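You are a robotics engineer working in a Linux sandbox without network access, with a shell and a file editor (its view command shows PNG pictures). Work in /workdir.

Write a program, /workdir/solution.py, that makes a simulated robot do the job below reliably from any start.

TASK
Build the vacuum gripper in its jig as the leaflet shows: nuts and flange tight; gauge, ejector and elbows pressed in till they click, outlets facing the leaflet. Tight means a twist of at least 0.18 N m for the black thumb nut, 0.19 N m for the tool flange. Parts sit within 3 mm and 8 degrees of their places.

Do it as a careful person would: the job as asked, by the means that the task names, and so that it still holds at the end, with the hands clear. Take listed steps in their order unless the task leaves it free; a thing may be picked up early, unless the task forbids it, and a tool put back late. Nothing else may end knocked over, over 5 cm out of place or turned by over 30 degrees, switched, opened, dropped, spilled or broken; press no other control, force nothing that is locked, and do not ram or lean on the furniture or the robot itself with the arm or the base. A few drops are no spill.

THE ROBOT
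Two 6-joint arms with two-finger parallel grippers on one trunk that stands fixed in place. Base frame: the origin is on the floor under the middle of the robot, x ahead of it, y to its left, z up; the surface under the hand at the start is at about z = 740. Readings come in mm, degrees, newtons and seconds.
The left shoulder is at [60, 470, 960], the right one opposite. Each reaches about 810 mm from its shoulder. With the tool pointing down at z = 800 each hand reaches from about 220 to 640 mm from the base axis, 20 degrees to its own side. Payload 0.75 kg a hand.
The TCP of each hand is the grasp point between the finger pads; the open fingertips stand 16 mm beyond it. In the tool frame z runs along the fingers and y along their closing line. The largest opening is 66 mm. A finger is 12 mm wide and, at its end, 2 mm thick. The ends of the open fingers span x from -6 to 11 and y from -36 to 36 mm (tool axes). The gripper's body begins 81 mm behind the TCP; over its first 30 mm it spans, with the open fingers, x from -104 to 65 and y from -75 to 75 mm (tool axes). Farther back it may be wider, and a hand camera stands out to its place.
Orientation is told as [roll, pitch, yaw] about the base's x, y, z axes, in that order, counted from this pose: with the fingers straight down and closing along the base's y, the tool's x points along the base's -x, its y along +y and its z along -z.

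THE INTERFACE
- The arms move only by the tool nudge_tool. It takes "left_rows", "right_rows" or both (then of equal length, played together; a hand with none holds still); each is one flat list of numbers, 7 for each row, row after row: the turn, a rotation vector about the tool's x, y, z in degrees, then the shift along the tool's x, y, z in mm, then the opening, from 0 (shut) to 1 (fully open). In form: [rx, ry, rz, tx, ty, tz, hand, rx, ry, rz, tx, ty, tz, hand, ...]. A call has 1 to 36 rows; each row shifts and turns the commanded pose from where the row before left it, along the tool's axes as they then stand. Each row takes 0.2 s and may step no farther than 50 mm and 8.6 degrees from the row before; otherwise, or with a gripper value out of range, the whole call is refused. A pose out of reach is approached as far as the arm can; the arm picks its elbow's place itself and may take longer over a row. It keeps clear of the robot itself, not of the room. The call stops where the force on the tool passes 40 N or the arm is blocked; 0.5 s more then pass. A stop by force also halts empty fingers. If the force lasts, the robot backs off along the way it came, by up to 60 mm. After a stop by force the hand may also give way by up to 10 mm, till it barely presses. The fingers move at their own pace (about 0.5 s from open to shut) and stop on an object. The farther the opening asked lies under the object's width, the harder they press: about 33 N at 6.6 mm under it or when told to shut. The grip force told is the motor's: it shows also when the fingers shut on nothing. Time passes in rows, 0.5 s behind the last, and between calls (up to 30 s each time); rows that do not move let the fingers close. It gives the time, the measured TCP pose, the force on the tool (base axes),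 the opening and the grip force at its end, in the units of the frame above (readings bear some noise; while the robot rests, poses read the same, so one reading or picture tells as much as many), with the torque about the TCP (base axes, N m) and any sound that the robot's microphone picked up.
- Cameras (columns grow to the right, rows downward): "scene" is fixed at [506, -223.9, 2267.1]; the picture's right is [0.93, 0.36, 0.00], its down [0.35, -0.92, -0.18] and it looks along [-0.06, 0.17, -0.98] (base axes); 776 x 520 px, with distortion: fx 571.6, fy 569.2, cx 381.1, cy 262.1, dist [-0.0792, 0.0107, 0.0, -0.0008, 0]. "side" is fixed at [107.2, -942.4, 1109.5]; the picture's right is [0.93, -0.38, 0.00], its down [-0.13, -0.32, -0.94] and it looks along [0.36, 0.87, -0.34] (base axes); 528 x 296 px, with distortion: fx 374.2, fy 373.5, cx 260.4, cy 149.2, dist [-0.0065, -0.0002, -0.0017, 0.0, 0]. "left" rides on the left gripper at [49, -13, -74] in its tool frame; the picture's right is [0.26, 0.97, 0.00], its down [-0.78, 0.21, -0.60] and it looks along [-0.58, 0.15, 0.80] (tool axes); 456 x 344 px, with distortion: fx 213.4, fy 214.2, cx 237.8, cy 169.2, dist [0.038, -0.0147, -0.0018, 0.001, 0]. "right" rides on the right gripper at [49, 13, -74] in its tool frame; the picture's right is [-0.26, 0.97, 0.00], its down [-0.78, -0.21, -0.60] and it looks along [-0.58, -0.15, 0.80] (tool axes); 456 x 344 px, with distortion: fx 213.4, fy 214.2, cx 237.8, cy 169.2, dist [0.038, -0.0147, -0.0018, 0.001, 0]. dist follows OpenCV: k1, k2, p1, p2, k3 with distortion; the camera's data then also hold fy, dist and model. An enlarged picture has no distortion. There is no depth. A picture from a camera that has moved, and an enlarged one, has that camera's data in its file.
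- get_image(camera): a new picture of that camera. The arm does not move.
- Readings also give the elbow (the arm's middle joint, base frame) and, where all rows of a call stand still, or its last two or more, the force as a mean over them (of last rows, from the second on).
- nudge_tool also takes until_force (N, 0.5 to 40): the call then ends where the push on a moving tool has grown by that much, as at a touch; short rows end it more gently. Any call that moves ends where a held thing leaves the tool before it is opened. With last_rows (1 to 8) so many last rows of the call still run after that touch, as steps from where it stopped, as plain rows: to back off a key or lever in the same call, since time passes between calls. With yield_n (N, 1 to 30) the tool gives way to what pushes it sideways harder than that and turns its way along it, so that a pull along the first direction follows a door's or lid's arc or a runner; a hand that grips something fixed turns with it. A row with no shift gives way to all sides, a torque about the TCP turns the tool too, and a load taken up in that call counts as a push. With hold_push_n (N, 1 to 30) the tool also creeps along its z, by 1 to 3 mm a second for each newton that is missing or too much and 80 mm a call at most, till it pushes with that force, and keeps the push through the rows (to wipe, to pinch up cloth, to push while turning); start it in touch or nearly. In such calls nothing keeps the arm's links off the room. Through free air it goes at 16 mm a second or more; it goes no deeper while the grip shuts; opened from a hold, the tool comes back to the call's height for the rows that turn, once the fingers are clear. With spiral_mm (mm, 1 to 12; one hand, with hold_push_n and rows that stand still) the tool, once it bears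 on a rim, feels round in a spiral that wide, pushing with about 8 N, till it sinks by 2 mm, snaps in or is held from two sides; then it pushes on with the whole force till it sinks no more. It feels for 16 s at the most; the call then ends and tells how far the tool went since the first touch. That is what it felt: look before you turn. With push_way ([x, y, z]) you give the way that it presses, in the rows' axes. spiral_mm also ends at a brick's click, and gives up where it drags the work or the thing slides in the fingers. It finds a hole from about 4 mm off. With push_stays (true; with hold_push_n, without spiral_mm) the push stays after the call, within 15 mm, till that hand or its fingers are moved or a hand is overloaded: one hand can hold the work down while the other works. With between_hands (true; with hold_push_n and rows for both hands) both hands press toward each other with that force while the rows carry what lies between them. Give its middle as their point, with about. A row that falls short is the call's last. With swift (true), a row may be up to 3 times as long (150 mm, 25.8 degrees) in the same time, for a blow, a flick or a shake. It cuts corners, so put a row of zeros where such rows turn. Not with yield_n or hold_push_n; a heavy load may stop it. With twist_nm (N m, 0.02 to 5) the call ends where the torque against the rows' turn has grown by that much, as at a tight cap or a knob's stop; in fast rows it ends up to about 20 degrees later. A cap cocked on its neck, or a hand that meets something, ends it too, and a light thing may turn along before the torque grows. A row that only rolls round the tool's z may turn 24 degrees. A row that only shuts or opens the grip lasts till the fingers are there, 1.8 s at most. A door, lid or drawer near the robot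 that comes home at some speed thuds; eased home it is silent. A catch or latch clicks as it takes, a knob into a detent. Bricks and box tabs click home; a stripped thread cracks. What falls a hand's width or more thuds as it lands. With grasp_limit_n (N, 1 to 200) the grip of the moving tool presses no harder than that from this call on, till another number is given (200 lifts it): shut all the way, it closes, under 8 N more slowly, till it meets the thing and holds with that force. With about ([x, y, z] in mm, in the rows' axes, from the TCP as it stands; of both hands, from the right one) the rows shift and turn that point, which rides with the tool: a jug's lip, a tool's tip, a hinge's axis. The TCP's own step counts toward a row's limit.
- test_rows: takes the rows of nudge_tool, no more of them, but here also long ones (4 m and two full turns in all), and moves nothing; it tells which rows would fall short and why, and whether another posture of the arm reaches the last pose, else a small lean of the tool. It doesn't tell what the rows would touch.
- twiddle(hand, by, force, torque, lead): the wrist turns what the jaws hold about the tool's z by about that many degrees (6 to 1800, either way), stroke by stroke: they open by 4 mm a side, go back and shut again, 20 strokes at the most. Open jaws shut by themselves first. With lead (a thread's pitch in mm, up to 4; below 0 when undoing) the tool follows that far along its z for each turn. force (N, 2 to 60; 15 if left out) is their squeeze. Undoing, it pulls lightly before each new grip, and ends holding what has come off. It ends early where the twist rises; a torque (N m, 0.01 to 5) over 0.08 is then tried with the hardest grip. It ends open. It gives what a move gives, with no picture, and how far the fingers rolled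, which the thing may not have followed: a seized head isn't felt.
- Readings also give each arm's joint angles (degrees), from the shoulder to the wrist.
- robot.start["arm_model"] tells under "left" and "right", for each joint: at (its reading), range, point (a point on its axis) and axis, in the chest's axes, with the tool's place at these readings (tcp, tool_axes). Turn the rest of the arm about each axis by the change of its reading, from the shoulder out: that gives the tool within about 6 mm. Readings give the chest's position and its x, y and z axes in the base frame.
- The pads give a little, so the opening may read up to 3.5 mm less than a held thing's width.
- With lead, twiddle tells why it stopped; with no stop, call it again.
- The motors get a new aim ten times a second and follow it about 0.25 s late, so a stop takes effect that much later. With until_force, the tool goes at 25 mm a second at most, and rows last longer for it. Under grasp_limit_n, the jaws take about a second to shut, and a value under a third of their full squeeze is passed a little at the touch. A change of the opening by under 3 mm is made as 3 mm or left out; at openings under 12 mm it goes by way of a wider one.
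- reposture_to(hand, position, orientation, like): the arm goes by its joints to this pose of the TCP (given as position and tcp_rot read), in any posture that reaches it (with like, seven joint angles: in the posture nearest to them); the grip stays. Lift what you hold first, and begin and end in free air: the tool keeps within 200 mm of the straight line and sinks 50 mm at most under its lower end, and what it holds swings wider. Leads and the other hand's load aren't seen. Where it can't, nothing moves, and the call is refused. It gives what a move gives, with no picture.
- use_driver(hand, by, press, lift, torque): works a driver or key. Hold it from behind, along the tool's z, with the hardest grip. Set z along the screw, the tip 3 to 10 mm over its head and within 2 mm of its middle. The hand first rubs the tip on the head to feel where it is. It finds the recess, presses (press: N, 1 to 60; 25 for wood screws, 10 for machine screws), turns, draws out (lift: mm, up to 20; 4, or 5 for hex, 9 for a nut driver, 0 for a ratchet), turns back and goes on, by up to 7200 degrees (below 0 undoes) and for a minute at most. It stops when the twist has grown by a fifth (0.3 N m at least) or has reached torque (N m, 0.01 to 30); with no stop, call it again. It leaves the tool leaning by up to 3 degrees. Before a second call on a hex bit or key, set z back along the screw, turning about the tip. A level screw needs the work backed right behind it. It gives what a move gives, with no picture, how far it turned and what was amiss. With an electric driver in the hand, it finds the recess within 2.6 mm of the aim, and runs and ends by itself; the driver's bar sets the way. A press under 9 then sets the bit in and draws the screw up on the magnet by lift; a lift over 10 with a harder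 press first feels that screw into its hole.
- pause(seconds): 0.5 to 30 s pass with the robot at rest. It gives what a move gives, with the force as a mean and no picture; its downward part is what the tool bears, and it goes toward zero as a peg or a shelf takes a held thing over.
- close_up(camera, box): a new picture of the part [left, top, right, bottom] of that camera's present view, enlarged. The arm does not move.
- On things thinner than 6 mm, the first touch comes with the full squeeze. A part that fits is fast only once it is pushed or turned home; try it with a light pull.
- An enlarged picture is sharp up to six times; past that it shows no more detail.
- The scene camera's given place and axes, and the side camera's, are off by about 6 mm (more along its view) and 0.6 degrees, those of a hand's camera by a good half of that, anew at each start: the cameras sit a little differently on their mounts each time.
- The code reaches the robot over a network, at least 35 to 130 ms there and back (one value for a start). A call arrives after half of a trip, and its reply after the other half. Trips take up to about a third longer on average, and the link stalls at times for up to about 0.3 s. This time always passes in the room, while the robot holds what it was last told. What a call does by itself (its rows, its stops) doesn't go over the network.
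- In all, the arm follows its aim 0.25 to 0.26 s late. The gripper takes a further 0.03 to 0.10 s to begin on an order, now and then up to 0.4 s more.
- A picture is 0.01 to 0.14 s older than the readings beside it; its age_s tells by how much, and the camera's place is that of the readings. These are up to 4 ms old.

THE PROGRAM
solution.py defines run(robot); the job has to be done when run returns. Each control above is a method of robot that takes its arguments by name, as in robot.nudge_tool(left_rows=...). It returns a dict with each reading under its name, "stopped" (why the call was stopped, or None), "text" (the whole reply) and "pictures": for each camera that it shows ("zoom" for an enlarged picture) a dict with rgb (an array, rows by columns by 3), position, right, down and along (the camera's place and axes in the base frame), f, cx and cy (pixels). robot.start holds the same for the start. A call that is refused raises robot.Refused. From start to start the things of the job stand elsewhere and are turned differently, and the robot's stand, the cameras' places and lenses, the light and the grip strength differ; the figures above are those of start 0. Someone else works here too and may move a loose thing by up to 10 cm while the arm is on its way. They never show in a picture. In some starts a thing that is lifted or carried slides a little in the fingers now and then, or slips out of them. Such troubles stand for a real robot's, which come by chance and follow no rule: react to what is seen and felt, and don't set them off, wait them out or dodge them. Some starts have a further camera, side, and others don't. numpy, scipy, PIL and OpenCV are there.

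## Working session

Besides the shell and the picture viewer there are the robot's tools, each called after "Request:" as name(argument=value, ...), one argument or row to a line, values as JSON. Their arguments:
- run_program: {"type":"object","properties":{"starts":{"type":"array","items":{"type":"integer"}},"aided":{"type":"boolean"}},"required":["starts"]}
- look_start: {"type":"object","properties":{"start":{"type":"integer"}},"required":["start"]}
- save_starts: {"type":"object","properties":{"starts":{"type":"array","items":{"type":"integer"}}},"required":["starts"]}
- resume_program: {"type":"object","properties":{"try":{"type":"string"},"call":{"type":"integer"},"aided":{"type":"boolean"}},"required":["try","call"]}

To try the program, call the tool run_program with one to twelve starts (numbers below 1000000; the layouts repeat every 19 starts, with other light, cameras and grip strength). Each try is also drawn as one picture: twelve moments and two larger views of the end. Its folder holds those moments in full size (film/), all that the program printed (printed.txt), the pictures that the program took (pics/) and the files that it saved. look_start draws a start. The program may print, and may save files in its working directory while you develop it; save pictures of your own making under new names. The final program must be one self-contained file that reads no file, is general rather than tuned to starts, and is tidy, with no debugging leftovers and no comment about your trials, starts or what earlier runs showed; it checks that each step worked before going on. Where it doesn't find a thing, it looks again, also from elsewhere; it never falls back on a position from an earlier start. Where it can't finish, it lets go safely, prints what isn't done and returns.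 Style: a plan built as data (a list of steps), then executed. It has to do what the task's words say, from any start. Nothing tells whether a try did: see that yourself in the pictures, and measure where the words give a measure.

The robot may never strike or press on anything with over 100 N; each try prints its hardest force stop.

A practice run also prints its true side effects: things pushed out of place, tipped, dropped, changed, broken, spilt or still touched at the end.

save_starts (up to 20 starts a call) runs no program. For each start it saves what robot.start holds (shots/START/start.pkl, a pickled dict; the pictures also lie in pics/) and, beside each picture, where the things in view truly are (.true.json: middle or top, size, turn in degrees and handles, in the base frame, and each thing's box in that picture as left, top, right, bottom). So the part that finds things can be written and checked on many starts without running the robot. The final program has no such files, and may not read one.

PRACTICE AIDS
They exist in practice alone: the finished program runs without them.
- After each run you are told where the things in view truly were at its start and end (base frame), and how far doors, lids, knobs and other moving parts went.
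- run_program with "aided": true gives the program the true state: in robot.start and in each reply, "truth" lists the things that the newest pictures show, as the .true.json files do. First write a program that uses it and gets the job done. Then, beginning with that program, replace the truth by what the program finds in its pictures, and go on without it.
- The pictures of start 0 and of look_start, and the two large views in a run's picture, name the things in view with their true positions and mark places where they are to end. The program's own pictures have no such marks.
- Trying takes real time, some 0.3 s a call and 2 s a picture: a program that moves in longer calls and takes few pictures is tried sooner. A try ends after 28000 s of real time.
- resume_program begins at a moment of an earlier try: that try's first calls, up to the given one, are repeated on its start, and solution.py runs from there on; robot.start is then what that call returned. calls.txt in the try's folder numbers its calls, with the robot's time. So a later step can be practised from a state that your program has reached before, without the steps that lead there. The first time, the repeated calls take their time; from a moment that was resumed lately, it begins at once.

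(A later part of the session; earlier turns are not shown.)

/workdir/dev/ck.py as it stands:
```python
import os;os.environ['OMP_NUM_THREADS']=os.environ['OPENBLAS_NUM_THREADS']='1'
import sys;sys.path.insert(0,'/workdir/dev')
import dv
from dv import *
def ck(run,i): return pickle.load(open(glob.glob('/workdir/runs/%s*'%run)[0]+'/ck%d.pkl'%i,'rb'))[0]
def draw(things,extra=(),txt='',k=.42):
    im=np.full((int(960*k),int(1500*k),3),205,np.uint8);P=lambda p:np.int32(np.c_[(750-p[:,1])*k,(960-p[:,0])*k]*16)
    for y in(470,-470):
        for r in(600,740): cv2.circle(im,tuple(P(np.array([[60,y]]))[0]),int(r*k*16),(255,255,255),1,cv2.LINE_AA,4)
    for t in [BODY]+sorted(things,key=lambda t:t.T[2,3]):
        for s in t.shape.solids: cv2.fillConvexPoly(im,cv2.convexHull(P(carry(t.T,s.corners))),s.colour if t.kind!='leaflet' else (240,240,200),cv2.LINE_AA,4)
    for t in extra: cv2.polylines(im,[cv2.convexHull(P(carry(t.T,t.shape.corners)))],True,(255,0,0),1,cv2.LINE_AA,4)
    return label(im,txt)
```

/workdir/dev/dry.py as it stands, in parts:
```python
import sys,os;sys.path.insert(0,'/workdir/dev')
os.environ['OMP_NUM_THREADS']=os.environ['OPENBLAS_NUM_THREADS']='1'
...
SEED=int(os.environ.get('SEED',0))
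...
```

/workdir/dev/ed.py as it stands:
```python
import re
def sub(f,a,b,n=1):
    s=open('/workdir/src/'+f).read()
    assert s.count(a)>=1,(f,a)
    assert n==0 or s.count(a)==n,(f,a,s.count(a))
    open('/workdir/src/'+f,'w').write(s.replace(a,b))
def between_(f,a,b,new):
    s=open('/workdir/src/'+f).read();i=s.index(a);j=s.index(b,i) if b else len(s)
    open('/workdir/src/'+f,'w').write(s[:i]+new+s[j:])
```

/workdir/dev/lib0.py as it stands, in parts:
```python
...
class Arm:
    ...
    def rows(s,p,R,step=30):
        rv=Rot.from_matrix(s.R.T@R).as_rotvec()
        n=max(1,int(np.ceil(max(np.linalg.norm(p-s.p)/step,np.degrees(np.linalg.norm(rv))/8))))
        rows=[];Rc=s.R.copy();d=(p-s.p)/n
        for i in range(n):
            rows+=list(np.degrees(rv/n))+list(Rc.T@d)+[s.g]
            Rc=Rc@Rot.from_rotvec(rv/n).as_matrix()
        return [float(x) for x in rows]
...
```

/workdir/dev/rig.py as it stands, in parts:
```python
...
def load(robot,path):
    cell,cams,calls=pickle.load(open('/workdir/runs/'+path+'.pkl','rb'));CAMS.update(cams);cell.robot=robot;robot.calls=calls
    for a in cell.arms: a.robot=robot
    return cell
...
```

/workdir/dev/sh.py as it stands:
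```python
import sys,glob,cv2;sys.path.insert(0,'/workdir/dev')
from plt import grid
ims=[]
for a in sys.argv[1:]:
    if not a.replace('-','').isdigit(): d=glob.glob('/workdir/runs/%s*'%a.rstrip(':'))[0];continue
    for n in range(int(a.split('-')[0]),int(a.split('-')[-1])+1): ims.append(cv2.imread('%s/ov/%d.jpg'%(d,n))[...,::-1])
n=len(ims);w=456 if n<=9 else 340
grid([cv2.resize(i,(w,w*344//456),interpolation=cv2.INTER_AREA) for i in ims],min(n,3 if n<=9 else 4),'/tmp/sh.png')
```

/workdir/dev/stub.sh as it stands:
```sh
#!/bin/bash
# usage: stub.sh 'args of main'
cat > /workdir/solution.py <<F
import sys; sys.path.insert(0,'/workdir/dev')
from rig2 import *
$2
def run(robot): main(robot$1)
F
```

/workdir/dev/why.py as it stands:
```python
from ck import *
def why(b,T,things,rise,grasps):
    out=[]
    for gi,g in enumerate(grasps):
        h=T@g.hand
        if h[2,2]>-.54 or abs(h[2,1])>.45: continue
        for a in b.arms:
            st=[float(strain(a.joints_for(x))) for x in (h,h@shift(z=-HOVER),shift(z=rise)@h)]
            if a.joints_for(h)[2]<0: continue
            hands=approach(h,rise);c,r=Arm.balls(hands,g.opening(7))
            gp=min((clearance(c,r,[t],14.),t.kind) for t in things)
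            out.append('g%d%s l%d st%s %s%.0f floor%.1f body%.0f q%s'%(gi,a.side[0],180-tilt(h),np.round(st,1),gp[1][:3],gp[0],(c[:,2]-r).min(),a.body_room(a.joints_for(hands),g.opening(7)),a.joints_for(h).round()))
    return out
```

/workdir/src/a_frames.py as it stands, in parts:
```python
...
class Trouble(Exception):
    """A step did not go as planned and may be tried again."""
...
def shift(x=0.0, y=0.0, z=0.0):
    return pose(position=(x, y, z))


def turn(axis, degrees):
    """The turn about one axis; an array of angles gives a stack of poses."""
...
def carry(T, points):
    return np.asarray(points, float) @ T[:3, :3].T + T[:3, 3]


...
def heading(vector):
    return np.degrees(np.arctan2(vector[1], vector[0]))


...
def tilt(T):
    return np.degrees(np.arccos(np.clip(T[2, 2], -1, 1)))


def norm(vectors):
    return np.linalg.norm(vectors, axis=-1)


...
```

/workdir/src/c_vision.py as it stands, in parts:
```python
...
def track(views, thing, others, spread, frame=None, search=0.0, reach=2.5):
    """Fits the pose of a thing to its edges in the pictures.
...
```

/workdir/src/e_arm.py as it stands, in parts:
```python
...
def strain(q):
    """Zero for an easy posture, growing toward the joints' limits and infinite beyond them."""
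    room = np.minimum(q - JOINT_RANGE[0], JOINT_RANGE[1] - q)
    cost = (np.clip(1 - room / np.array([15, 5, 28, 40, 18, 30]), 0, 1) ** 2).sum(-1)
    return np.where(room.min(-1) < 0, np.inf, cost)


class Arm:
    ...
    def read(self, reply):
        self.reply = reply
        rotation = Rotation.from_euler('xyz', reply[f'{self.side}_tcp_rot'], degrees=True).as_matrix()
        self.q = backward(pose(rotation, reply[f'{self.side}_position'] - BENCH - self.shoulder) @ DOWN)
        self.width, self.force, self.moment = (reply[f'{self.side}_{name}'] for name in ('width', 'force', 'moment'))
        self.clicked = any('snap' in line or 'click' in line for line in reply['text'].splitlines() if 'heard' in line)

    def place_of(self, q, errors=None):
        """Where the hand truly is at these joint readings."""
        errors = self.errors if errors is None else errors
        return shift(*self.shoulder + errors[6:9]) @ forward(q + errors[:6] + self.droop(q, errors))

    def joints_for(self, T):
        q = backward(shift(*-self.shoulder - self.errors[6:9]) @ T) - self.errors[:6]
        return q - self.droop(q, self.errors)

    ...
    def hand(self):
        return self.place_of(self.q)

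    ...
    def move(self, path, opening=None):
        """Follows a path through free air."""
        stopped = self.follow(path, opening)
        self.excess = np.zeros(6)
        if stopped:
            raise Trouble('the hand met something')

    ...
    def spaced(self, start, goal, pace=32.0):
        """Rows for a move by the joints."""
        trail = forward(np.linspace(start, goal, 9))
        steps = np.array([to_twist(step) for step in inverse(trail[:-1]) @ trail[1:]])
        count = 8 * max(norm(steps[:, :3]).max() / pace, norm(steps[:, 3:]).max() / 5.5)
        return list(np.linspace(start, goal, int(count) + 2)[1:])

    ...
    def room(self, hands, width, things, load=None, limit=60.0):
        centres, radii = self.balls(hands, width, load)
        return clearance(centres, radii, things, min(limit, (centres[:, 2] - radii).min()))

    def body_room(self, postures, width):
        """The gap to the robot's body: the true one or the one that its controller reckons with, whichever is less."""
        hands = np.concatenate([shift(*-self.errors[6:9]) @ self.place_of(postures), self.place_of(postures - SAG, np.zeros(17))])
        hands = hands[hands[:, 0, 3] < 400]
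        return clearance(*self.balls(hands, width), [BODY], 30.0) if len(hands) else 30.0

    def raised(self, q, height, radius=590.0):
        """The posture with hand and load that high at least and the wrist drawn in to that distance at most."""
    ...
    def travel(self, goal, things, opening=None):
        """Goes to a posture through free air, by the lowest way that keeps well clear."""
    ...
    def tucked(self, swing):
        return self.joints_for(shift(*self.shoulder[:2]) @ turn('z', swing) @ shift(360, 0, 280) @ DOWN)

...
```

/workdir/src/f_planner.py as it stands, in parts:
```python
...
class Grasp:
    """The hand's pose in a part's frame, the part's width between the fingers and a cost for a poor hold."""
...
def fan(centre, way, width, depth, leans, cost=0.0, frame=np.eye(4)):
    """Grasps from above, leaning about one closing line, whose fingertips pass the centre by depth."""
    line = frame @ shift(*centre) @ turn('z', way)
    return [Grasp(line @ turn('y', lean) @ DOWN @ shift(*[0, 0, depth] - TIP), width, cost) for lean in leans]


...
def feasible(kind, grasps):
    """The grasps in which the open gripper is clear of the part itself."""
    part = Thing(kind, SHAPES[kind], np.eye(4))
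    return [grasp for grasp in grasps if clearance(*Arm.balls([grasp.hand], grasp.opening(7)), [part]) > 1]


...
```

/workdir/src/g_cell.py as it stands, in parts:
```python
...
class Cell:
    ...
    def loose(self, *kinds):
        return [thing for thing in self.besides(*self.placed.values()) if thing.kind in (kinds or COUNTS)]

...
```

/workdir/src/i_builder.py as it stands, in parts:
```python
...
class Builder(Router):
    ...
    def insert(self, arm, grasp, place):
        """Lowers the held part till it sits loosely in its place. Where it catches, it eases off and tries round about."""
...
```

```bash
cd /workdir; cat > /tmp/e1.py <<'E'
import sys;sys.path.insert(0,'/workdir/dev')
from ed import *
between_('f_planner.py',"def fan(","def feasible(",'''def fan(centre, way, width, depth, leans, cost=0.0, rolls=(0,), frame=np.eye(4)):
    """Grasps from above that lean about a closing line, level or rolled, and whose fingertips pass the centre by depth."""
    lines = frame @ shift(*centre) @ turn('z', way) @ turn('x', rolls)
    return [Grasp(line @ turn('y', lean) @ DOWN @ shift(*[0, 0, depth] - TIP), width, cost) for line in lines for lean in leans]


def both_ways(centre, way, *rest):
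    return fan(centre, way, *rest) + fan(centre, way + 180, *rest)


def from_the_sides(x, z, way, width, depth, cost, rolls=(0,)):
    """Grasps of a fitting that lies on either side."""
    return [grasp for side in (-1, 1)
            for grasp in both_ways((x, side * z, 0), way, width, depth, LEANS[:9], cost, rolls, turn('x', side * 90))]


def across_the_bar(y, cost):
    """Grasps across the bar: square on, or askew to reach farther or keep off a neighbour."""
    leans = LEANS[:7] + (-40, 40)
    return both_ways((0, y, 10), 90, 40, 3, leans, cost) + both_ways((0, y, 12.5), 90, 42, 3, leans, cost + 0.7, (-12, 12))


LEANS = (0, -12, 12, -22, 22, -33, 33, -45, 45, -56, 56)
SIDEWAYS = [side * lean for lean in (32, 40, 48, 56, 70, 80, 90, 100, 112, 124, 135) for side in (-1, 1)]
UPENDING = (-135, -124, -90, -70, 70, 90, 124, 135)
GRASPS = {
    'plunger': [grasp for way in range(0, 90, 15) for grasp in fan((0, 0, 72), way, 10, 3, LEANS)],
    'spring': fan((0, 0, 18), 0, 20.6, 3, LEANS + UPENDING[2:6]),
    'nut': fan((-2, 0, 8.5), 0, 27.5, 2, LEANS[:1]) + fan((0, 0, 9), 0, 27.5, 2, LEANS[1:]) + fan((0, 0, 7), 0, 27.5, 1, UPENDING),
    'flange': fan((-2, 0, 45), 0, 50, 3, LEANS[:1]) + fan((0, 0, 46), 0, 50, 3, LEANS[1:]) + fan((0, 0, 26), 0, 26, 3, UPENDING),
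    'gauge': fan((0, 0, 36), 0, 40, 3, LEANS + UPENDING),
    'ejector': (both_ways((0, 0, 28), 0, 20, 4, LEANS + UPENDING) + both_ways((11, 0, 28), 90, 58, 3, SIDEWAYS, 0.3)
                + from_the_sides(-13, 26, 0, 28, 3, 0.3) + from_the_sides(13, 26, 0, 28, 3, 0.3)
                + from_the_sides(29, 28, 0, 14, 3, 0.8, (0, -15, 15))),
    'elbow': (both_ways((0, 0, 27), 0, 18, 3, LEANS) + both_ways((8.5, 0, 29), 90, 35, 2, SIDEWAYS, 0.3)
              + from_the_sides(17, 29, 0, 15, 3, 0.6, (0, -15, 15)) + from_the_sides(0, 15, 90, 18, 2.5, 0.5, (0, -20, 20))
              + from_the_sides(0, 19, 0, 38, 2, 1.0)),
    'bar': across_the_bar(0, 0.0) + across_the_bar(-18, 1.0) + across_the_bar(18, 1.0),
}


''')
E
python3 /tmp/e1.py; cat > /tmp/d.py <<'E'
import sys;sys.path.insert(0,'/workdir/dev')
from why import *
print({k:len(g) for k,g in GRASPS.items()})
def lean(h): return round(180-tilt(h))
def hp(hops,k): return ['%s g%d w%d l%d/%d %s->%s yaw%d'%(h.arm.side[0],GRASPS[k].index(h.grasp),h.grasp.width,lean(h.start@h.grasp.hand),lean(h.end@h.grasp.hand),h.start[:2,3].round(),h.end[:3,3].round(),heading(h.end[:,0])) for h in hops]
for f in('/tmp/tr_1_17_23.pkl','/tmp/tr_1_7_27.pkl'):
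    b,step=pickle.load(open(f,'rb'));p=b.loose(step.kind)[0];t=time.time();c,p,h=b.route([p],step);print(f,c,hp(h,p.kind),time.time()-t)
b,step=pickle.load(open('/tmp/tr_1_5_21.pkl','rb'));a=b.arms[0];print(a.q,a.hand[:3,3],b.attempt[1][:3,3],a.joints_for(shift(z=34)@b.attempt[1]))
goal=a.joints_for(shift(z=34)@b.attempt[1]);ends=np.array([a.q,goal]);print('ends',a.room(a.place_of(ends),a.width,b.things,a.load,25.),a.body_room(ends,a.width))
for way in ((110, 590), (160, 590), (210, 580), (160, 480), (240, 480), (280, 420)):
    route=[a.raised(a.q,*way),a.raised(goal,*way),goal];print(way,route[0].round(),route[1].round())
    for x,y in zip([a.q]+route,route):
        tr=np.array(a.spaced(x,y,14.));print('    ',a.room(a.place_of(tr),a.width,b.things,a.load).round(),a.body_room(tr,a.width).round() if a.body_room(tr,a.width)<30 else 30)
E
python3 /tmp/d.py
```

```text
{'plunger': 66, 'spring': 15, 'nut': 19, 'flange': 17, 'gauge': 19, 'ejector': 174, 'elbow': 216, 'bar': 144}
/tmp/tr_1_17_23.pkl 10.420585200001645 ['r g86 w28 l12/12 [ 259. -513.]->[ 573. -360.   10.] yaw-120', 'r g45 w58 l34/56 [ 573. -360.]->[ 370. -140.   77.] yaw-159', 'r g19 w20 l0/0 [ 370. -140.]->[ 370. -140.   77.] yaw0'] 3.645934820175171
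/tmp/tr_1_7_27.pkl 12.54019345183243 ['r g50 w35 l10/10 [ 363. -196.]->[245.  57.   9.] yaw29', 'r g26 w35 l34/56 [245.  57.]->[ 420. -127.   77.] yaw-139', 'r g10 w18 l0/0 [ 420. -127.]->[ 420. -127.   77.] yaw0'] 9.366615533828735
[-71.12  62.6   43.07  20.8   62.54 -67.  ] [312.63 -76.15  86.12] [368.15 238.01 125.61] [ -48.24   24.07   95.62   25.     63.02 -108.44]
ends 19.93235647727755 30.0
(110, 590) [-71.  58.  37.  19.  72. -63.] [ -48.   24.   96.   25.   63. -108.]
     19.0 30
     -7.0 30
     24.0 30
(160, 590) [-71.  57.  30.  19.  80. -60.] [ -48.   20.   91.   24.   71. -105.]
     19.0 30
     34.0 30
     24.0 30
(210, 580) [-71.  51.  32.  18.  84. -59.] [ -48.   17.   85.   23.   79. -101.]
     19.0 30Traceback (most recent call last):
  File "/tmp/d.py", line 13, in <module>
    tr=np.array(a.spaced(x,y,14.));print('    ',a.room(a.place_of(tr),a.width,b.things,a.load).round(),a.body_room(tr,a.width).round() if a.body_room(tr,a.width)<30 else 30)
                                                ^^^^^^^^^^^^^^^^^^^^^^^^^^^^^^^^^^^^^^^^^^^^^^^^^^^^
AttributeError: 'float' object has no attribute 'round'
```

```bash
cd /workdir; cat > /tmp/d.py <<'E'
import sys;sys.path.insert(0,'/workdir/dev')
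from why import *
b,step=pickle.load(open('/tmp/tr_1_5_21.pkl','rb'));a=b.arms[0]
goal=a.joints_for(shift(z=34)@b.attempt[1]);print(strain(goal),a.width,a.load.kind)
a.move=lambda p,o:print('moved',len(p))
r=a.room
def room(h,w,t,l=None,limit=60.):
    x=r(h,w,t,l,limit);print('  room',len(h),round(x));return x
a.room=room
a.travel(goal,b.things)
E
python3 /tmp/d.py 2>&1 | tail -32
```

```text
0.0 38.6 gauge
  room 2 20
  room 6 12
  room 25 -7
  room 6 19
  room 32 19
  room 6 19
  room 38 19
  room 6 19
  room 28 21
  room 5 18
  room 40 19
  room 5 18
  room 49 19
Traceback (most recent call last):
  File "/tmp/d.py", line 10, in <module>
    a.travel(goal,b.things)
    ~~~~~~~~^^^^^^^^^^^^^^^
  File "/workdir/src/e_arm.py", line 271, in travel
    raise Trouble('no clear way')
dv.Trouble: no clear way
```

```bash
cd /workdir; cat > /tmp/e1.py <<'E'
import sys;sys.path.insert(0,'/workdir/dev')
from ed import *
between_('e_arm.py',"        best = -np.inf, None\n        for route in routes:","    def tucked(",'''        options = []
        for route in routes:
            legs = [(a, b) for a, b in zip([self.q] + route, route) if abs(a - b).max() > 0.05] or [(goal, goal)]
            trail = np.array([q for a, b in legs for q in self.spaced(a, b, 14.0)])
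            hands = self.place_of(trail)
            apart = np.minimum(norm(hands[:, :3, 3] - self.hand[:3, 3]), norm(hands[:, :3, 3] - hands[-1, :3, 3]))
            needs = np.minimum(ends_room - 4 + 0.25 * apart, 30.0).round(-1).clip(ends_room - 4)
            rooms = {need: self.room(hands[needs == need], width, things, self.load) for need in set(needs)}
            off_body = self.body_room(trail, width) - min(ends_body, 20.0) + 2
            if min(rooms.values()) > min(ends_room - 10, 10) and off_body > -8:
                options.append((min(off_body, *(room - need for need, room in rooms.items())), legs))
                if options[-1][0] >= 0:
                    break
        if not options:
            raise Trouble('no clear way')
        legs = max(options, key=lambda option: option[0])[1]
        self.move([q for a, b in legs for q in self.spaced(a, b)], opening)

''')
E
python3 /tmp/e1.py; python3 /tmp/d.py 2>&1 | tail -1; rm /tmp/tr_*; cat > dev/mc.sh <<'E'
cd /workdir
for s in "$@"; do SEED=$s SHORT=1 python3 dev/dry.py $(seq 0 18) > /tmp/mc$s.txt 2>&1; done
E
(nohup bash dev/mc.sh 2 3 4 > /dev/null 2>&1 &) ; dev/stub.sh ',resume=("031_start106",10),stop=11' 'VERB.add("views")'
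```

```text
moved 19
```

Request:
resume_program(
  try="031_start106",
  call=577,
)

```text
start 106: the program ran to its end; ended at 804 s after 75 calls; force stops 0; side effects: none; picture: runs/033_start106/film.png
truly, at the start (base frame, mm): suction plunger middle [658.0, 160.0, 788.0], turned 61.0 degrees; blue spring middle [590.0, 96.0, 756.0], turned 68.0 degrees; suction plunger middle [465.0, 256.0, 788.0], turned 56.0 degrees; blue spring middle [385.0, 5.0, 756.0], turned -139.0 degrees; suction plunger middle [649.0, 291.0, 788.0], turned -86.0 degrees; blue spring middle [673.0, 455.0, 756.0], turned -5.0 degrees; suction plunger middle [510.0, 427.0, 788.0], turned 1.0 degrees; blue spring middle [382.0, 79.0, 756.0], turned -17.0 degrees; vacuum bar middle [646.0, -140.0, 750.0], turned 93.0 degrees; black thumb nut middle [294.0, 6.0, 747.0], turned -78.0 degrees; black thumb nut middle [339.0, -520.0, 747.0], turned 9.0 degrees; black thumb nut middle [367.0, -214.0, 747.0], turned -92.0 degrees; black thumb nut middle [311.0, -135.0, 747.0], turned 61.0 degrees; tool flange middle [547.0, -102.0, 766.0], turned 61.0 degrees; vacuum gauge middle [320.0, -291.0, 760.0], turned -94.0 degrees; vacuum ejector middle [565.0, -521.0, 750.0], turned -4.0 degrees
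truly, at the end (base frame, mm): suction plunger middle [470.0, 136.0, 796.0], turned 90.0 degrees; blue spring middle [471.0, 135.0, 792.0], turned 113.0 degrees; suction plunger middle [470.0, -45.0, 796.0], turned 90.0 degrees; blue spring middle [470.0, -46.0, 792.0], turned -48.0 degrees; suction plunger middle [469.0, -136.0, 796.0], turned -90.0 degrees; blue spring middle [470.0, -136.0, 792.0], turned -21.0 degrees; suction plunger middle [470.0, 45.0, 796.0], turned -90.0 degrees; blue spring middle [470.0, 46.0, 792.0], turned -20.0 degrees; vacuum bar middle [470.0, 1.0, 818.0], turned -90.0 degrees; black thumb nut middle [294.0, 6.0, 747.0], turned -78.0 degrees; black thumb nut middle [339.0, -520.0, 747.0], turned 9.0 degrees; black thumb nut middle [367.0, -214.0, 747.0], turned -92.0 degrees; black thumb nut middle [311.0, -135.0, 747.0], turned 61.0 degrees; tool flange middle [547.0, -102.0, 766.0], turned 61.0 degrees; vacuum gauge middle [320.0, -291.0, 760.0], turned -94.0 degrees; vacuum ejector middle [565.0, -521.0, 750.0], turned -4.0 degrees
```

```bash
cd /workdir; cat runs/033_start106/out.txt | cut -c1-200; python3 dev/sh.py 033_start106: 0-8; cat /tmp/mc2.txt | cut -c1-260
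```

```text
STEP 10 place the bar at +0 mm  call 577 t 0 real 570 cpu 1
  pull right 12 [ 649. -136.    0.] [ 666. -486.    0.]
    #0 measure bar 1.00 n194 [ 0.2 -1.6  0.4  0.  -0.1 -0.1]
    lower c589 n4 reach_for left -1.6 [ 3.4  1.8  1.6  0.4 -1.   0.1] F[-17.1  -7.    2.2] M[ 0.13 -0.04 -0.05] w56.0
    lower c598 n5 set_down left 9.0 [-0.1  0.2 -9.  -0.   0.1 -0.1] F[-3.8  4.6  5.8] M[0.28 0.23 0.04] w40.6
  hop c601 bar right g29 lean 35/35 from [ 667. -488.    0.] to [473.   2.  68.] yaw 0
    #1 measure bar 0.96 n269 [-0.5  1.3  0.6 -0.3 -0.  -0.3]
    lower c613 n6 reach_for left 0.0 [-0.5 -0.1 -0.   0.1  0.3 -0.1] F[3.8 0.1 1.3] M[0.07 0.07 0.05] w55.4
    #2 inspect bar 0.65 n247 [ 0.7  0.2 -2.7  0.3 -8.3 -0.1]
    #3 inspect bar 0.68 n243 [  1.    0.   -2.8   0.3 -10.1  -0.1]
    held [-2.2 -0.6 -3.  -0.4  8.1 -0.2] w40.0
    #4 inspect bar 0.92 n243 [-0.3  0.1 -0.1  0.1  1.6 -0. ]
    held [-2.8 -0.5 -3.  -0.4  9.6 -0.2] w40.0
    #5 locate work 1.00 n9 [ 0.4 -0.  -0.  -0.  -0.  -0.1]
    lower c647 n24 insert left 3.2 [-0.6 -1.4 -3.2 -0.6  0.3  0.2] F[-4.1 -1.8  7. ] M[ 0.25 -0.11  0.13] w40.0
    #6 locate work 0.90 n29 [ 0.4  0.1  0.7 -0.3 -0.3 -0.1]
    #7 examine bar 0.98 n232 [-0.2  0.5 -0.   0.3  0.1 -0.1]
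END call 652 t 804 real 699
0 hops 20 calls 728 cpu 24 m: ba[0.5L22] fl[0.1L12] ga[2.1R45] ej[5.5R12>601,-303][1.8R34] el[2.1L34] el[6.8R34>419,-126P][0.1R0] s:
1 hops 25 calls 859 cpu 68 m:[sp 3.9L12>422,225][el 11.8R8>634,-272] ba[1.1L33] fl[0.1R12] ga[0.2R22] ej[9.7R0>242,-33][6.3R34>419,-139P][0.0R0] el[5.1R10>259,-65][1.8L34](39s) el[5.4R10>622,-386][1.8R34] s:
2 hops 24 calls 828 cpu 62 m:[el 11.8R22>398,-469] ba[0.8L33] fl[0.3R22] ga[2.3R45] ej[6.5R34>420,-127P][0.2R0] el[5.1R0>259,-65][1.8L34] el[9.8R10>245,57][6.4R34>420,-127P][0.1R0](37s) s:
3 hops 24 calls 815 cpu 95 m: ba[0.4L22] fl[0.6L33] ga[3.4L45] ej[9.8L10>261,67][6.5L34>419,277P][0.2L12] el[5.2R10>259,-20][1.8L34] el[11.4R12>605,-251][6.4R34>420,-76P][0.1R0](68s) s:
4 hops 24 calls 823 cpu 45 m:[el 10.7R12>277,-167] ba[2.5L25t] fl[0.3R22] ga[0.2L12] ej[5.5R0>261,67][1.9R34] el[5.1R0>259,24][1.8L34] el[10.4R0>241,-132][6.5R34>420,-126P][0.1R0] s:
5 hops 24 calls 833 cpu 83 m:[ej 10.2R12>614,-427] ba[2.5L12t] fl[0.0L0] ga[0.2L22] ej[6.3R34>369,59P][0.0L0] el[5.7L34>509,334][1.8L34](17s) el[10.0R0>573,-296][6.4R34>369,-27P][0.1R0](43s) s:
6 hops 23 calls 827 cpu 32 m: ba pull149L12[0.4L22] fl[0.2R22] ga[1.1R33] ej[7.7R34>469,-177P][0.2R0] el[5.1R0>346,-47][1.8L34] el[9.8R0>342,-102][6.5R34>469,-177P][0.1R12] s:
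7 hops 24 calls 848 cpu 39 m:[el 10.2R10>245,-122] ba pull149L12[0.2L12] fl[0.3R22] ga[2.2R45] ej[7.2R34>419,-126P][0.2R12] el[5.1R0>259,-65][1.8L34] el[11.0R10>245,57][6.4R34>419,-126P][0.1R0] s:
8 hops 25 calls 863 cpu 34 m:[ej 11.8R17>636,-315][el 10.9R18>630,-462] ba[0.8L0] fl[0.0L0] ga[8.2R0>250,-19][1.2L34] ej[7.5R34>420,-78P][1.1R12] el[5.1R0>259,-20][1.8L34] el[6.7R34>420,-78P][0.1R0] s:
9 hops 22 calls 800 cpu 18 m: ba pull199L12[0.1L12] fl[1.1R45] ga[0.2L22] ej[7.8R34>470,-127P][0.6R12] el[5.1R10>338,61][1.8L34] el[7.0R34>470,-127P][0.2R0] s:
10 hops 23 calls 808 cpu 71 m: ba[0.6L22] fl[0.1R12] ga[0.4R22] ej[10.2R22>571,-385][6.3R34>370,-89P][0.0R0] el[6.4R22>534,-12][2.1L34](21s) el[10.2R22>573,-341][6.4R34>370,-176P][0.1R12](33s) s:
11 hops 23 calls 834 cpu 41 m:[el 12.5R3>598,-417][el 11.7R25>378,-92] ba pull-299R12t[3.4R35t](22s) fl[1.1R22] ga[7.9R0>345,56][1.2L34] ej[6.7R34>469,-176P][0.2R0] el[1.8L34] el[6.5R34>469,-176P][0.2R0] s:
12 hops 24 calls 823 cpu 80 m: ba[1.2L33] fl[0.3R22] ga[2.0R45] ej[9.9R0>242,56][6.5R34>420,-127P][0.2R0] el[5.1R0>259,24][1.8L34] el[9.8R10>245,12][6.4R34>420,-127P][0.1R12](47s) s:
13 hops 26 calls 911 cpu 19 m:[el 12.1R8>349,-386] ba pull249L12t[1.6L33] fl[0.6R33] ga[2.3R45] ej[10.7R22>338,11][7.2R42>519,-177P][0.3R22] el[5.1R0>377,8][1.8L34] el[6.7R34>519,-177P][0.3R0] s:
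14 hops 23 calls 797 cpu 31 m: ba[0.8L33] fl[0.2R22] ga[1.7R33] ej[10.2R22>239,-134][6.5R34>419,-127P][0.1R0] el[5.1R0>259,24][1.8L34] el[6.4R34>419,-127P][0.1R0] s:[ WARN:0@0.022] global loadsave.cpp:275 findDecoder imread_('/workdir/runs/033_start106/ov/8.jpg'): can't open/read file: check file path/integrity
Traceback (most recent call last):
  File "/workdir/dev/sh.py", line 6, in <module>
    for n in range(int(a.split('-')[0]),int(a.split('-')[-1])+1): ims.append(cv2.imread('%s/ov/%d.jpg'%(d,n))[...,::-1])
                                                                             ~~~~~~~~~~~~~~~~~~~~~~~~~~~~~~~~^^^^^^^^^^
TypeError: 'NoneType' object is not subscriptable
```

View /workdir/runs/033_start106/film.png

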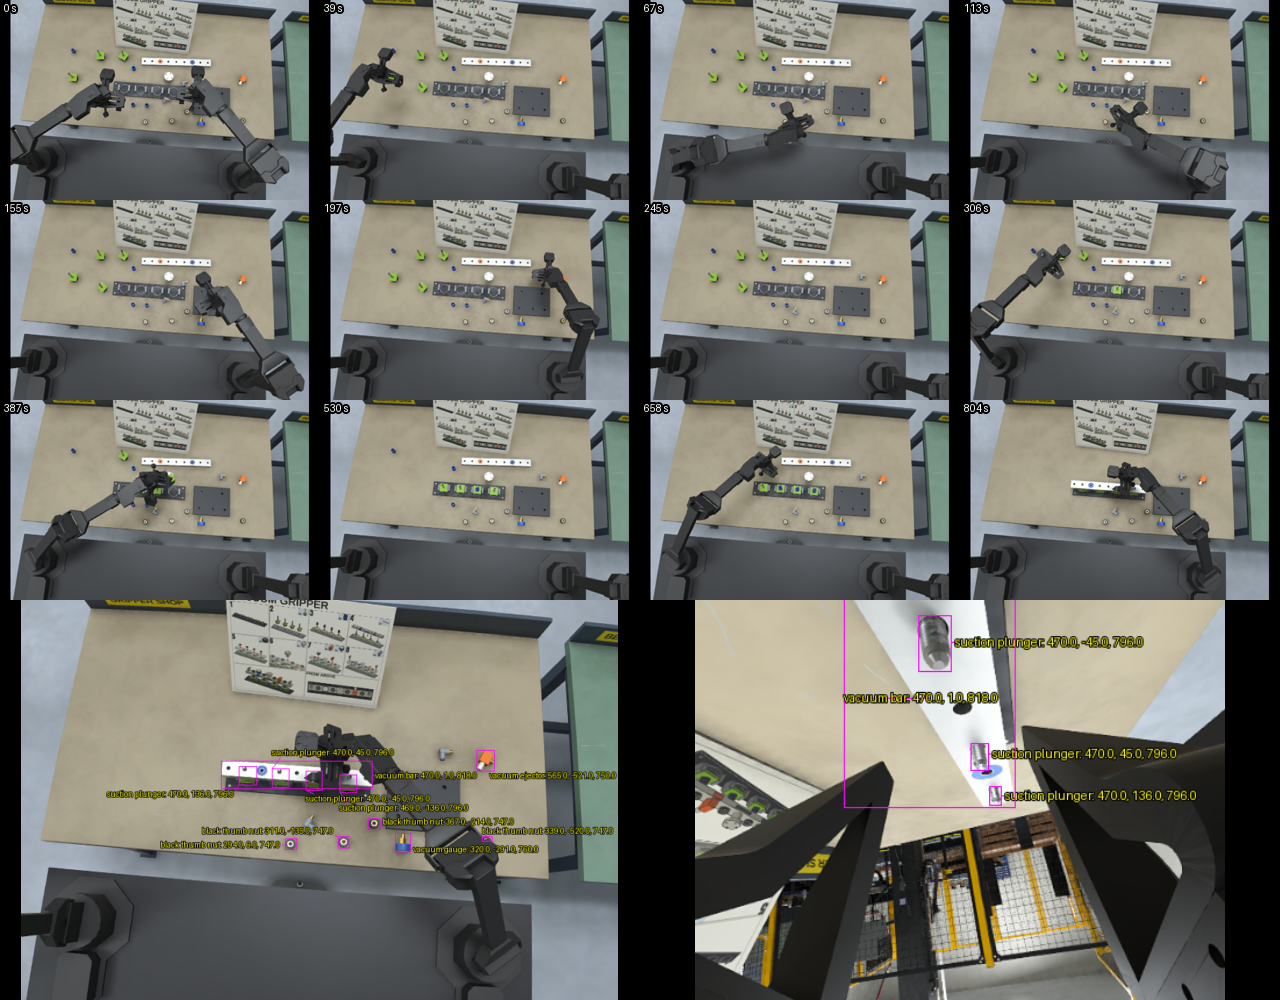

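```bash
cd /workdir; cat > /tmp/e1.py <<'E'
import sys;sys.path.insert(0,'/workdir/dev')
from ed import *
between_('g_cell.py',"        fit = track([view], part, others, (1.2, 0.5","        if fit.share < 0.4:",'''        usual = 1.2, 0.5, 1.0, 3.0 if part.kind == 'bar' else 1.0, 1.5, 1.0
        fit = track([view], part, others, usual, frame)
        if fit.share < 0.75:
            slid = track([view], part, others, (5, 0.7, 5, 3, 10, 3), frame, search=10, reach=4)
            slid = track([view], part.at(slid.T), others, usual, frame)
            fit = slid if slid.share > fit.share + 0.1 else fit
''')
E
python3 /tmp/e1.py; cat > dev/ins.py <<'E'
import sys,re,glob
for r in sys.argv[1:]:
  for d in sorted(glob.glob('/workdir/runs/%s*'%r)):
    L=open(d+'/out.txt').read().splitlines();hop=None;rows=[]
    for l in L:
        if l.startswith('  hop'): m=l.split();hop=[m[2][:3],m[3][0]+m[4],m[6],m[1]];rows.append((hop,[]))
        elif 'insert left' in l and hop: rows[-1][1].append(float(l.split('left')[1].split()[0]))
    print(d[-12:],' | '.join('%s %s %s %s'%(h[0],h[1],h[2],','.join('%.0f'%x for x in v)) for h,v in rows if v and (len(v)>1 or h[0] in('fla','gau','eje','elb'))))
E
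python3 dev/ins.py 030 031
```

```text
s/030_start0 spr lg2 12/12 51,52,51,-1
s/030_start9 spr lg0 0/0 36,0 | bar lg2 12/12 21,41,37,33,3
031_start100 
031_start103 
031_start104 plu lg44 0/0 8,5 | spr lg5 33/33 54,55,57,54,0 | fla rg8 45/45 2 | gau lg3 22/22 4 | eje rg47 34/56 2 | eje rg21 12/12 2 | elb lg28 34/56 13,13,14,14,13,14,14,14,4 | elb rg28 34/56 13,4 | elb rg10 0/0 4
031_start106 plu lg34 12/12 7,4 | spr lg7 45/45 54,-2
031_start108 
031_start111 spr lg2 12/12 52,-1 | fla rg3 22/22 3 | gau rg8 45/45 13,12,13,2 | eje rg47 34/56 -0 | eje rg19 0/0 2 | elb lg28 34/56 12,13,14,4 | elb rg28 34/56 3 | elb rg10 0/0 4
/031_start95 plu lg34 12/12 6,3 | spr lg0 0/0 36,-0 | spr lg0 0/0 35,37,-2 | bar lg4 22/22 21,22,22,21,3 | fla lg1 12/12 4 | gau rg8 45/45 3 | eje rg61 34/56 1 | elb lg28 34/56 13,13,4 | elb rg28 34/56 13,12,4 | elb rg10 0/0 4
/031_start97 spr lg0 0/0 51,52,56,0 | spr lg6 33/33 36,-0 | fla rg3 22/22 3 | gau rg8 45/45 2 | eje rg47 34/56 1 | eje rg19 0/0 0 | elb lg28 34/56 13,13,14,12,3 | elb rg28 34/56 3 | elb rg10 0/0 13,15,16,15,16,5
```

```bash
cd /workdir; cat > dev/ins2.py <<'E'
import sys;sys.path.insert(0,'/workdir/dev')
from ck import *
import re
vec=lambda s:np.array(s.split('[')[1].split(']')[0].split(),float)
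E=[]
for r in sys.argv[1:]:
  for d in sorted(glob.glob('/workdir/runs/%s*'%r)):
    L=open(d+'/out.txt').read().splitlines();tr=pickle.load(open(d+'/trace.pkl','rb'));hop=None
    for i,l in enumerate(L):
        if l.startswith('  hop'): m=l.split();hop=dict(kind=m[2],side=m[3],g=m[4],lean=m[6],c=int(m[1][1:]),to=vec(l.split(' to ')[1]),loc=[],n=0)
        elif hop and ' locate work' in l: hop['loc'].append(vec(l)[:3])
        elif hop and 'insert left' in l:
            hop['n']+=1;left=float(l.split('left')[1].split()[0])
            if left<6 and hop['kind'] in('flange','gauge','ejector','elbow'):
                c=int(l.split()[1][1:]);T=[t for t in tr if hop['c']<t[0]<=c and t[7] is not None]
                b=pickle.load(open(d+'/ck2.pkl','rb'))[0];y=min((0,90,-90,177,-177),key=lambda y:norm(carry(b.jig.T,[0,y,0])[:2]-hop['to'][:2]))
                port=carry(b.jig.T,[0,y,76+SEATS[hop['kind']].loose]);loads=[inverse(t[6])@t[7] for t in T]
                U=[loads[0]]+[B for A,B in zip(loads,loads[1:]) if abs(A-B).max()>1e-6];H=T[-1][6]
                e=[(H@A)[:3,3]-port for A in (U[0],U[1],U[min(2,len(U)-1)],U[-1])];loc=hop['loc'][0]
                print(d[-3:],hop['kind'][:3],hop['side'][0],hop['g'],hop['lean'],'n%d'%hop['n'],'prior',e[0].round(1),'i1',e[1].round(1),'i2',e[2].round(1),'last',e[3].round(1),'loc',*[x.round(1) for x in hop['loc'][:2]]);E.append(e+[loc])
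                hop=None
E=np.array(E)
for k,n in enumerate(('prior','i1','i2','last')): print(n,'rms noloc',np.sqrt((E[:,k]**2).mean(0)),'loc',np.sqrt(((E[:,k]-E[:,4])**2).mean(0)),'half',np.sqrt(((E[:,k]-E[:,4]/2)**2).mean(0)))
E
python3 dev/ins2.py 031
```

```text
104 fla r g8 45/45 n1 prior [2.  0.4 0.3] i1 [ 2.3  0.6 -0.1] i2 [1.4 0.6 0.1] last [1.4 0.6 0.1] loc [0.2 0.4 1.6]
104 gau l g3 22/22 n1 prior [0.5 0.4 0.3] i1 [ 0.3 -0.4  0.6] i2 [ 0.3 -0.3  0.6] last [ 0.3 -0.3  0.6] loc [0.1 0.  0. ]
104 eje r g47 34/56 n1 prior [ 0.   1.1 -1.6] i1 [-0.   1.2 -2.5] i2 [-0.1  1.7 -2. ] last [-0.1  1.7 -2. ] loc [-0.9  0.9 -0.5]
104 eje r g21 12/12 n1 prior [ 0.3  0.4 -0.8] i1 [ 0.  0. -1.] i2 [ 0.2  0.1 -1.3] last [ 0.2  0.1 -1.3] loc [-0.6 -0.4 -0.2]
104 elb l g28 34/56 n9 prior [0.5 1.  0.8] i1 [0.3 1.1 0.5] i2 [0.3 1.  0.5] last [0.2 1.3 0.4] loc [1.2 0.  0.3] [ 2.3 -0.  -0.2]
104 elb r g28 34/56 n2 prior [0.5 2.4 1. ] i1 [ 1.   1.4 -0.6] i2 [ 0.9  1.6 -0.5] last [ 0.9  0.6 -0.3] loc [-0.3  1.3 -0.3] [-0.7  0.5 -1.8]
104 elb r g10 0/0 n1 prior [ 0.2 -0.1 -0.5] i1 [-0.  -0.   0.1] i2 [-0.1  0.   0.1] last [-0.1  0.   0.1] loc [-1.1  0.4 -1.1]
111 fla r g3 22/22 n1 prior [2.5 0.8 0.2] i1 [2.  1.  0.4] i2 [1.8 0.8 0.4] last [1.8 0.8 0.4] loc [ 0.9 -0.1  0.5]
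111 gau r g8 45/45 n4 prior [ 1.7  1.5 -0.1] i1 [ 1.9  0.7 -0.3] i2 [ 1.9  0.6 -0.3] last [ 1.2  0.3 -0.3] loc [0.6 0.4 0.1] [0.5 0.1 0.4]
111 eje r g47 34/56 n1 prior [-0.1  0.1 -2.2] i1 [ 0.5 -0.6 -2.4] i2 [-0.4 -0.  -2.7] last [-0.4 -0.  -2.7] loc [ 0.  -0.1  0.5]
111 eje r g19 0/0 n1 prior [ 1.  -0.3 -0. ] i1 [ 0.  -0.2 -1. ] i2 [ 0.  -0.3 -1.3] last [ 0.  -0.3 -1.3] loc [-0.3 -0.3  0.2]
111 elb l g28 34/56 n4 prior [ 0.6 -1.5  1.8] i1 [ 0.2 -0.9  0.8] i2 [ 0.2 -0.9  0.7] last [ 0.4 -0.3  0.8] loc [ 0.6 -0.   0.8] [ 1.  -0.3  0. ]
111 elb r g28 34/56 n1 prior [-0.6 -0.9 -0.6] i1 [ 0.  -0.8 -0.6] i2 [ 0.  -0.8 -0.7] last [ 0.  -0.8 -0.7] loc [-0.4 -0.3 -0.5]
111 elb r g10 0/0 n1 prior [ 1.2  0.5 -0.1] i1 [0.9 0.  0.6] i2 [ 0.8 -1.5  0.3] last [ 0.8 -1.5  0.3] loc [-0.7 -0.5 -0.7]
t95 fla l g1 12/12 n1 prior [ 1.8  0.8 -0.8] i1 [1.5 0.5 1.2] i2 [0.8 0.6 1.2] last [0.8 0.6 1.2] loc [0.2 0.1 0.1]
t95 gau r g8 45/45 n1 prior [1.  1.5 0.3] i1 [ 0.6  1.6 -0.2] i2 [ 0.3  1.6 -0.3] last [ 0.3  1.6 -0.3] loc [0.2 1.3 0. ]
t95 eje r g61 34/56 n1 prior [-1.   0.4 -0.5] i1 [-1.   1.1 -1.1] i2 [-0.8  1.2 -0.8] last [-0.8  1.2 -0.8] loc [-0.5  0.3  1. ]
t95 elb l g28 34/56 n3 prior [3.3 0.1 1.5] i1 [2.7 1.1 0.3] i2 [2.7 1.  0.1] last [2.7 0.8 0.1] loc [ 0.4  0.4 -0.2] [-0.3  1.1 -1.1]
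t95 elb r g28 34/56 n3 prior [ 0.7  0.7 -0.3] i1 [ 0.8  0.6 -0.6] i2 [ 0.7  0.8 -0.3] last [ 0.7  0.8 -0.3] loc [-1.5  0.8 -0.7] [-1.2  0.9 -0.8]
t95 elb r g10 0/0 n1 prior [ 0.7  0.8 -0.2] i1 [0.3 0.5 0.6] i2 [-0.1  0.5  0.6] last [-0.1  0.5  0.6] loc [-0.8  0.6 -0.7]
t97 fla r g3 22/22 n1 prior [-0.4  2.7  0.8] i1 [-0.5  2.   1.5] i2 [-0.6  1.8  1.3] last [-0.6  1.8  1.3] loc [-0.8  0.7  1. ]
t97 gau r g8 45/45 n1 prior [-0.7  1.  -0.6] i1 [-1.1  1.1  0.1] i2 [-1.1  1.1  0.2] last [-1.1  1.1  0.2] loc [-1.1  0.7  1.4]
t97 eje r g47 34/56 n1 prior [-0.4  1.2 -2.8] i1 [-0.3  1.1 -2.9] i2 [-0.4  1.1 -2.6] last [-0.4  1.1 -2.6] loc [-0.3  0.9 -0.8]
t97 eje r g19 0/0 n1 prior [-1.2  0.1  0.3] i1 [-1.  -0.1 -0.8] i2 [-1.  -0.3 -0.7] last [-1.  -0.3 -0.7] loc [-0.7 -0.1  2.2]
t97 elb l g28 34/56 n5 prior [0.6 2.1 2.1] i1 [0.5 2.6 1.8] i2 [0.5 0.6 0.7] last [0.3 0.6 0.6] loc [-0.9 -0.   0.6] [-0.5 -0.1  0.2]
t97 elb r g28 34/56 n1 prior [ 0.3 -2.   3.9] i1 [-0.7  1.1 -0.5] i2 [-0.7  1.2 -0.9] last [-0.7  1.2 -0.9] loc [-0.8  0.9 -0.9]
t97 elb r g10 0/0 n6 prior [-1.4 -0.2 -0.4] i1 [-1.2 -0.5  0.2] i2 [-1.4 -0.5  0.2] last [-1.2 -0.5  0.3] loc [-1.2  0.8 -0.9] [-1.4  0.7 -1.6]
prior rms noloc [1.19 1.17 1.31] loc [1.21 1.01 1.47] half [1.14 1.05 1.33]
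i1 rms noloc [1.09 1.04 1.14] loc [1.08 0.78 1.32] half [1.02 0.87 1.16]
i2 rms noloc [0.97 0.98 1.05] loc [0.96 0.63 1.24] half [0.89 0.77 1.07]
last rms noloc [0.91 0.93 1.05] loc [0.92 0.63 1.25] half [0.83 0.73 1.07]
```

```bash
cd /workdir; cat > dev/ins3.py <<'E'
import sys;sys.path.insert(0,'/workdir/dev')
from ck import *
for r in sys.argv[1:]:
  for d in sorted(glob.glob('/workdir/runs/%s*'%r)):
    L=open(d+'/out.txt').read().splitlines();tr=pickle.load(open(d+'/trace.pkl','rb'));hop=None
    for i,l in enumerate(L):
        if l.startswith('  hop'): m=l.split();hop=dict(kind=m[2],side=m[3],g=m[4],lean=m[6],P=[])
        elif hop and 'insert left' in l and hop['kind'] in('flange','gauge','ejector','elbow'):
            left=float(l.split('left')[1].split()[0]);c=int(l.split()[1][1:]);n=int(l.split()[2][1:]);hop['P'].append([t for t in tr if c-n<t[0]<=c])
            if left<6:
                t=hop['P'][-1][-1];A=inverse(t[6])@t[7];P=(hop['P'][-1][-4][6]@A)[:3,3];P[2]=t[7][2,3]
                if len(hop['P'])>2:
                    print(d[-3:],hop['kind'][:3],hop['side'][0],hop['g'],hop['lean'],'tilt',(t[7][:2,2]*57).round(1))
                    for p in hop['P']: print('   ',' '.join('(%.1f,%.1f,%.1f|%d)'%(*((x[6]@A)[:3,3]-P),x[8][2]) for x in p[1:8]))
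                hop=None
E
python3 dev/ins3.py 031
```

```text
104 elb l g28 34/56 tilt [-0.5  0.2]
    (1.3,-1.0,12.3|2) (1.9,-0.9,11.8|2) (1.1,-0.8,9.8|2) (1.2,-0.8,9.7|3) (1.6,-0.7,9.6|5) (1.6,-0.8,9.5|5) (1.8,-0.8,9.5|8)
    (2.4,-1.4,14.1|2) (1.2,-1.8,11.1|2) (1.2,-1.5,10.3|3) (1.3,-1.2,10.1|5) (1.6,-0.9,9.7|6) (1.9,-1.0,9.7|7) (2.2,-1.1,9.6|9)
    (3.6,-1.0,10.6|3) (3.6,-1.9,10.7|4) (3.7,-2.0,10.6|6) (3.7,-1.9,10.5|6) (3.9,-1.9,10.5|6)
    (-2.2,-2.3,11.2|3) (-0.2,-2.1,10.8|2) (-0.1,-2.1,10.6|3) (-0.0,-2.1,10.5|6) (0.1,-2.1,10.5|8) (0.9,-2.2,10.4|10)
    (2.0,0.6,11.4|3) (2.1,0.5,9.6|3) (2.2,0.5,9.4|5) (2.4,0.4,9.4|6) (3.7,0.6,9.6|8) (4.7,0.1,9.8|7)
    (1.2,-3.0,11.4|2) (1.1,-3.0,10.6|4) (1.8,-3.2,10.4|5) (1.9,-3.2,10.4|7) (3.1,-3.7,10.7|7) (3.2,-3.9,10.7|8)
    (4.7,0.2,11.0|2) (5.5,-0.0,10.7|2) (5.5,0.1,10.7|5) (5.9,-0.1,10.7|4) (5.9,-0.1,10.7|5) (6.0,-0.2,10.4|5) (6.0,-0.1,10.4|7)
    (-0.9,-3.4,12.0|-5) (0.6,-4.2,11.3|2) (0.5,-4.1,10.6|4) (0.0,-3.5,10.4|4) (0.1,-3.5,10.3|6) (0.2,-3.5,10.3|6) (0.3,-3.5,10.3|9)
    (0.4,0.5,12.0|3) (0.7,0.7,11.6|2) (0.3,0.3,9.5|3) (0.2,0.3,9.4|4) (0.3,0.1,9.4|6) (0.6,-0.0,9.1|6) (0.7,0.3,4.2|4)
111 gau r g8 45/45 tilt [-0.1  0.9]
    (0.1,1.0,16.6|0) (0.2,1.3,16.7|0) (0.3,2.3,17.0|2) (0.3,-0.4,11.2|1) (0.7,0.2,9.3|1) (0.5,1.0,9.6|3) (1.2,1.6,10.3|3)
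    (0.0,0.4,12.3|0) (0.0,0.4,12.2|1) (-0.1,0.8,12.2|1) (-0.1,0.9,12.0|1) (1.4,-1.3,9.6|0) (0.2,-0.5,9.2|1) (0.6,1.1,9.7|2)
    (2.0,-0.5,12.2|-3) (2.6,0.5,11.3|0) (2.7,0.5,10.6|0) (3.0,0.5,10.7|1) (1.5,0.9,10.0|0) (2.2,2.4,11.0|1) (3.5,1.0,11.1|0)
    (-1.3,0.9,14.7|0) (-1.1,0.8,14.6|1) (-0.7,0.8,14.8|1) (-1.0,0.9,14.3|2) (-0.2,0.5,12.9|1) (0.2,-0.0,9.2|1) (0.2,0.1,9.1|2)
111 elb l g28 34/56 tilt [-0.1  0.9]
    (1.1,0.5,13.9|2) (0.0,-0.1,12.9|2) (-0.1,-0.2,11.1|3) (-0.2,-0.3,10.5|6) (-0.1,-0.4,10.4|8) (0.0,-0.2,10.2|7) (0.3,-0.1,10.0|10)
    (1.2,0.2,12.6|2) (2.0,0.3,11.1|2) (1.6,0.1,10.2|4) (1.2,-0.2,9.8|5) (1.3,-0.1,9.6|5) (1.4,-0.1,9.6|7) (1.6,-0.1,9.5|10)
    (1.4,-1.8,10.7|6) (1.4,-1.7,10.6|6) (1.5,-1.8,10.6|8) (1.9,-1.8,10.5|10)
    (-0.1,-0.2,12.2|2) (-0.8,-0.5,10.9|4) (-0.1,-0.6,10.1|3) (0.7,0.1,9.6|4) (0.8,0.2,9.5|6) (0.9,0.3,9.4|6) (0.6,1.1,4.9|3)
t95 elb l g28 34/56 tilt [-0.1 -0.1]
    (0.6,-0.7,12.8|3) (0.7,-0.8,12.6|3) (1.6,-0.9,11.9|4) (0.8,-0.9,10.4|2) (0.6,-0.8,9.8|4) (0.6,-0.8,9.7|4) (0.2,-0.5,9.4|7)
    (-2.1,0.4,11.4|2) (-1.3,-0.1,9.1|3) (-1.2,-0.1,9.1|4) (-0.9,-0.2,9.0|9)
    (-0.2,0.4,10.9|2) (-0.3,0.2,8.5|2) (-1.2,0.0,5.9|3) (-0.3,0.2,5.2|3) (-0.2,0.2,4.9|3) (-0.1,0.1,3.3|1) (-0.1,0.2,0.7|3)
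t95 elb r g28 34/56 tilt [-0.5 -0.3]
    (-2.4,0.6,13.8|2) (-2.7,0.4,11.5|3) (-3.2,-0.4,10.3|2) (-2.1,-0.0,9.5|4) (-2.1,-0.1,9.5|4) (-2.1,-0.0,9.4|6) (-1.9,-0.0,9.3|8)
    (-2.0,0.9,11.9|1) (-2.6,-0.3,10.1|2) (-2.6,-0.3,10.0|3) (-2.0,-0.1,9.0|4) (-1.9,-0.1,9.0|6) (-1.8,-0.1,8.9|7) (-1.8,0.0,8.9|8)
    (0.5,-0.0,13.3|-3) (-1.3,0.7,12.3|-4) (-1.1,-0.2,10.7|1) (-1.8,-0.3,10.2|2) (-1.8,-0.3,7.3|2) (-1.3,-0.5,5.0|1) (-1.0,-0.2,3.4|2)
t97 elb l g28 34/56 tilt [-0.1  0.5]
    (-1.2,-0.4,12.9|3) (-1.4,-0.7,12.0|1) (-0.8,-0.8,10.0|3) (-0.7,-0.7,9.5|6) (-0.7,-0.8,9.6|6) (-0.4,-0.6,9.5|8) (0.0,-0.7,9.4|10)
    (-0.6,-0.8,12.9|-5) (0.3,-1.4,13.0|2) (0.2,-1.0,11.7|2) (-1.0,-1.1,10.0|4) (-0.9,-1.0,9.8|5) (-0.7,-1.0,9.8|6) (-0.5,-0.9,9.7|9)
    (1.8,-0.7,12.3|2) (2.0,-0.6,11.4|3) (1.8,-1.0,10.8|3) (3.0,-1.8,10.8|4) (2.7,-1.8,10.9|6) (2.8,-1.9,10.8|6)
    (-2.3,-0.9,13.2|-2) (-2.9,0.0,10.6|2) (-2.8,-0.2,10.4|5) (-1.6,-0.5,9.4|6) (-1.7,-0.6,9.4|6) (-1.6,-0.6,9.2|8) (-1.4,-0.6,9.2|11)
    (-1.0,1.1,14.6|3) (-1.8,1.4,12.3|3) (-1.8,1.2,10.3|3) (-1.3,0.7,9.8|5) (-0.5,0.5,7.7|3) (-0.4,0.4,6.9|4) (-0.2,0.5,5.9|3)
t97 elb r g10 0/0 tilt [ 0.2 -0.6]
    (1.3,1.7,10.6|3) (1.1,2.0,10.1|4) (1.2,1.8,9.8|7) (1.4,1.8,9.6|12) (1.4,1.5,9.4|12)
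    (1.4,1.4,9.8|2) (1.5,1.5,9.7|6) (1.7,1.5,9.7|10)
    (2.6,1.4,11.4|2) (2.7,1.7,11.1|2) (3.0,1.9,10.8|6) (3.1,1.9,10.8|9)
    (-1.3,2.8,12.0|0) (-1.1,1.8,10.4|3) (-1.0,1.8,10.3|5) (-0.7,2.0,10.1|8) (-0.6,2.1,10.0|10)
    (0.4,2.9,12.0|0) (1.0,3.4,11.0|1) (0.7,3.7,10.7|2) (1.3,4.0,10.6|8) (1.7,4.0,10.6|8) (1.7,4.1,10.7|10)
    (1.2,1.0,11.9|0) (0.3,0.0,10.1|-1) (0.1,0.1,9.7|5) (0.4,0.2,9.5|7) (0.4,0.4,8.3|3) (0.2,0.2,6.1|2) (-0.1,0.2,5.0|2)
```

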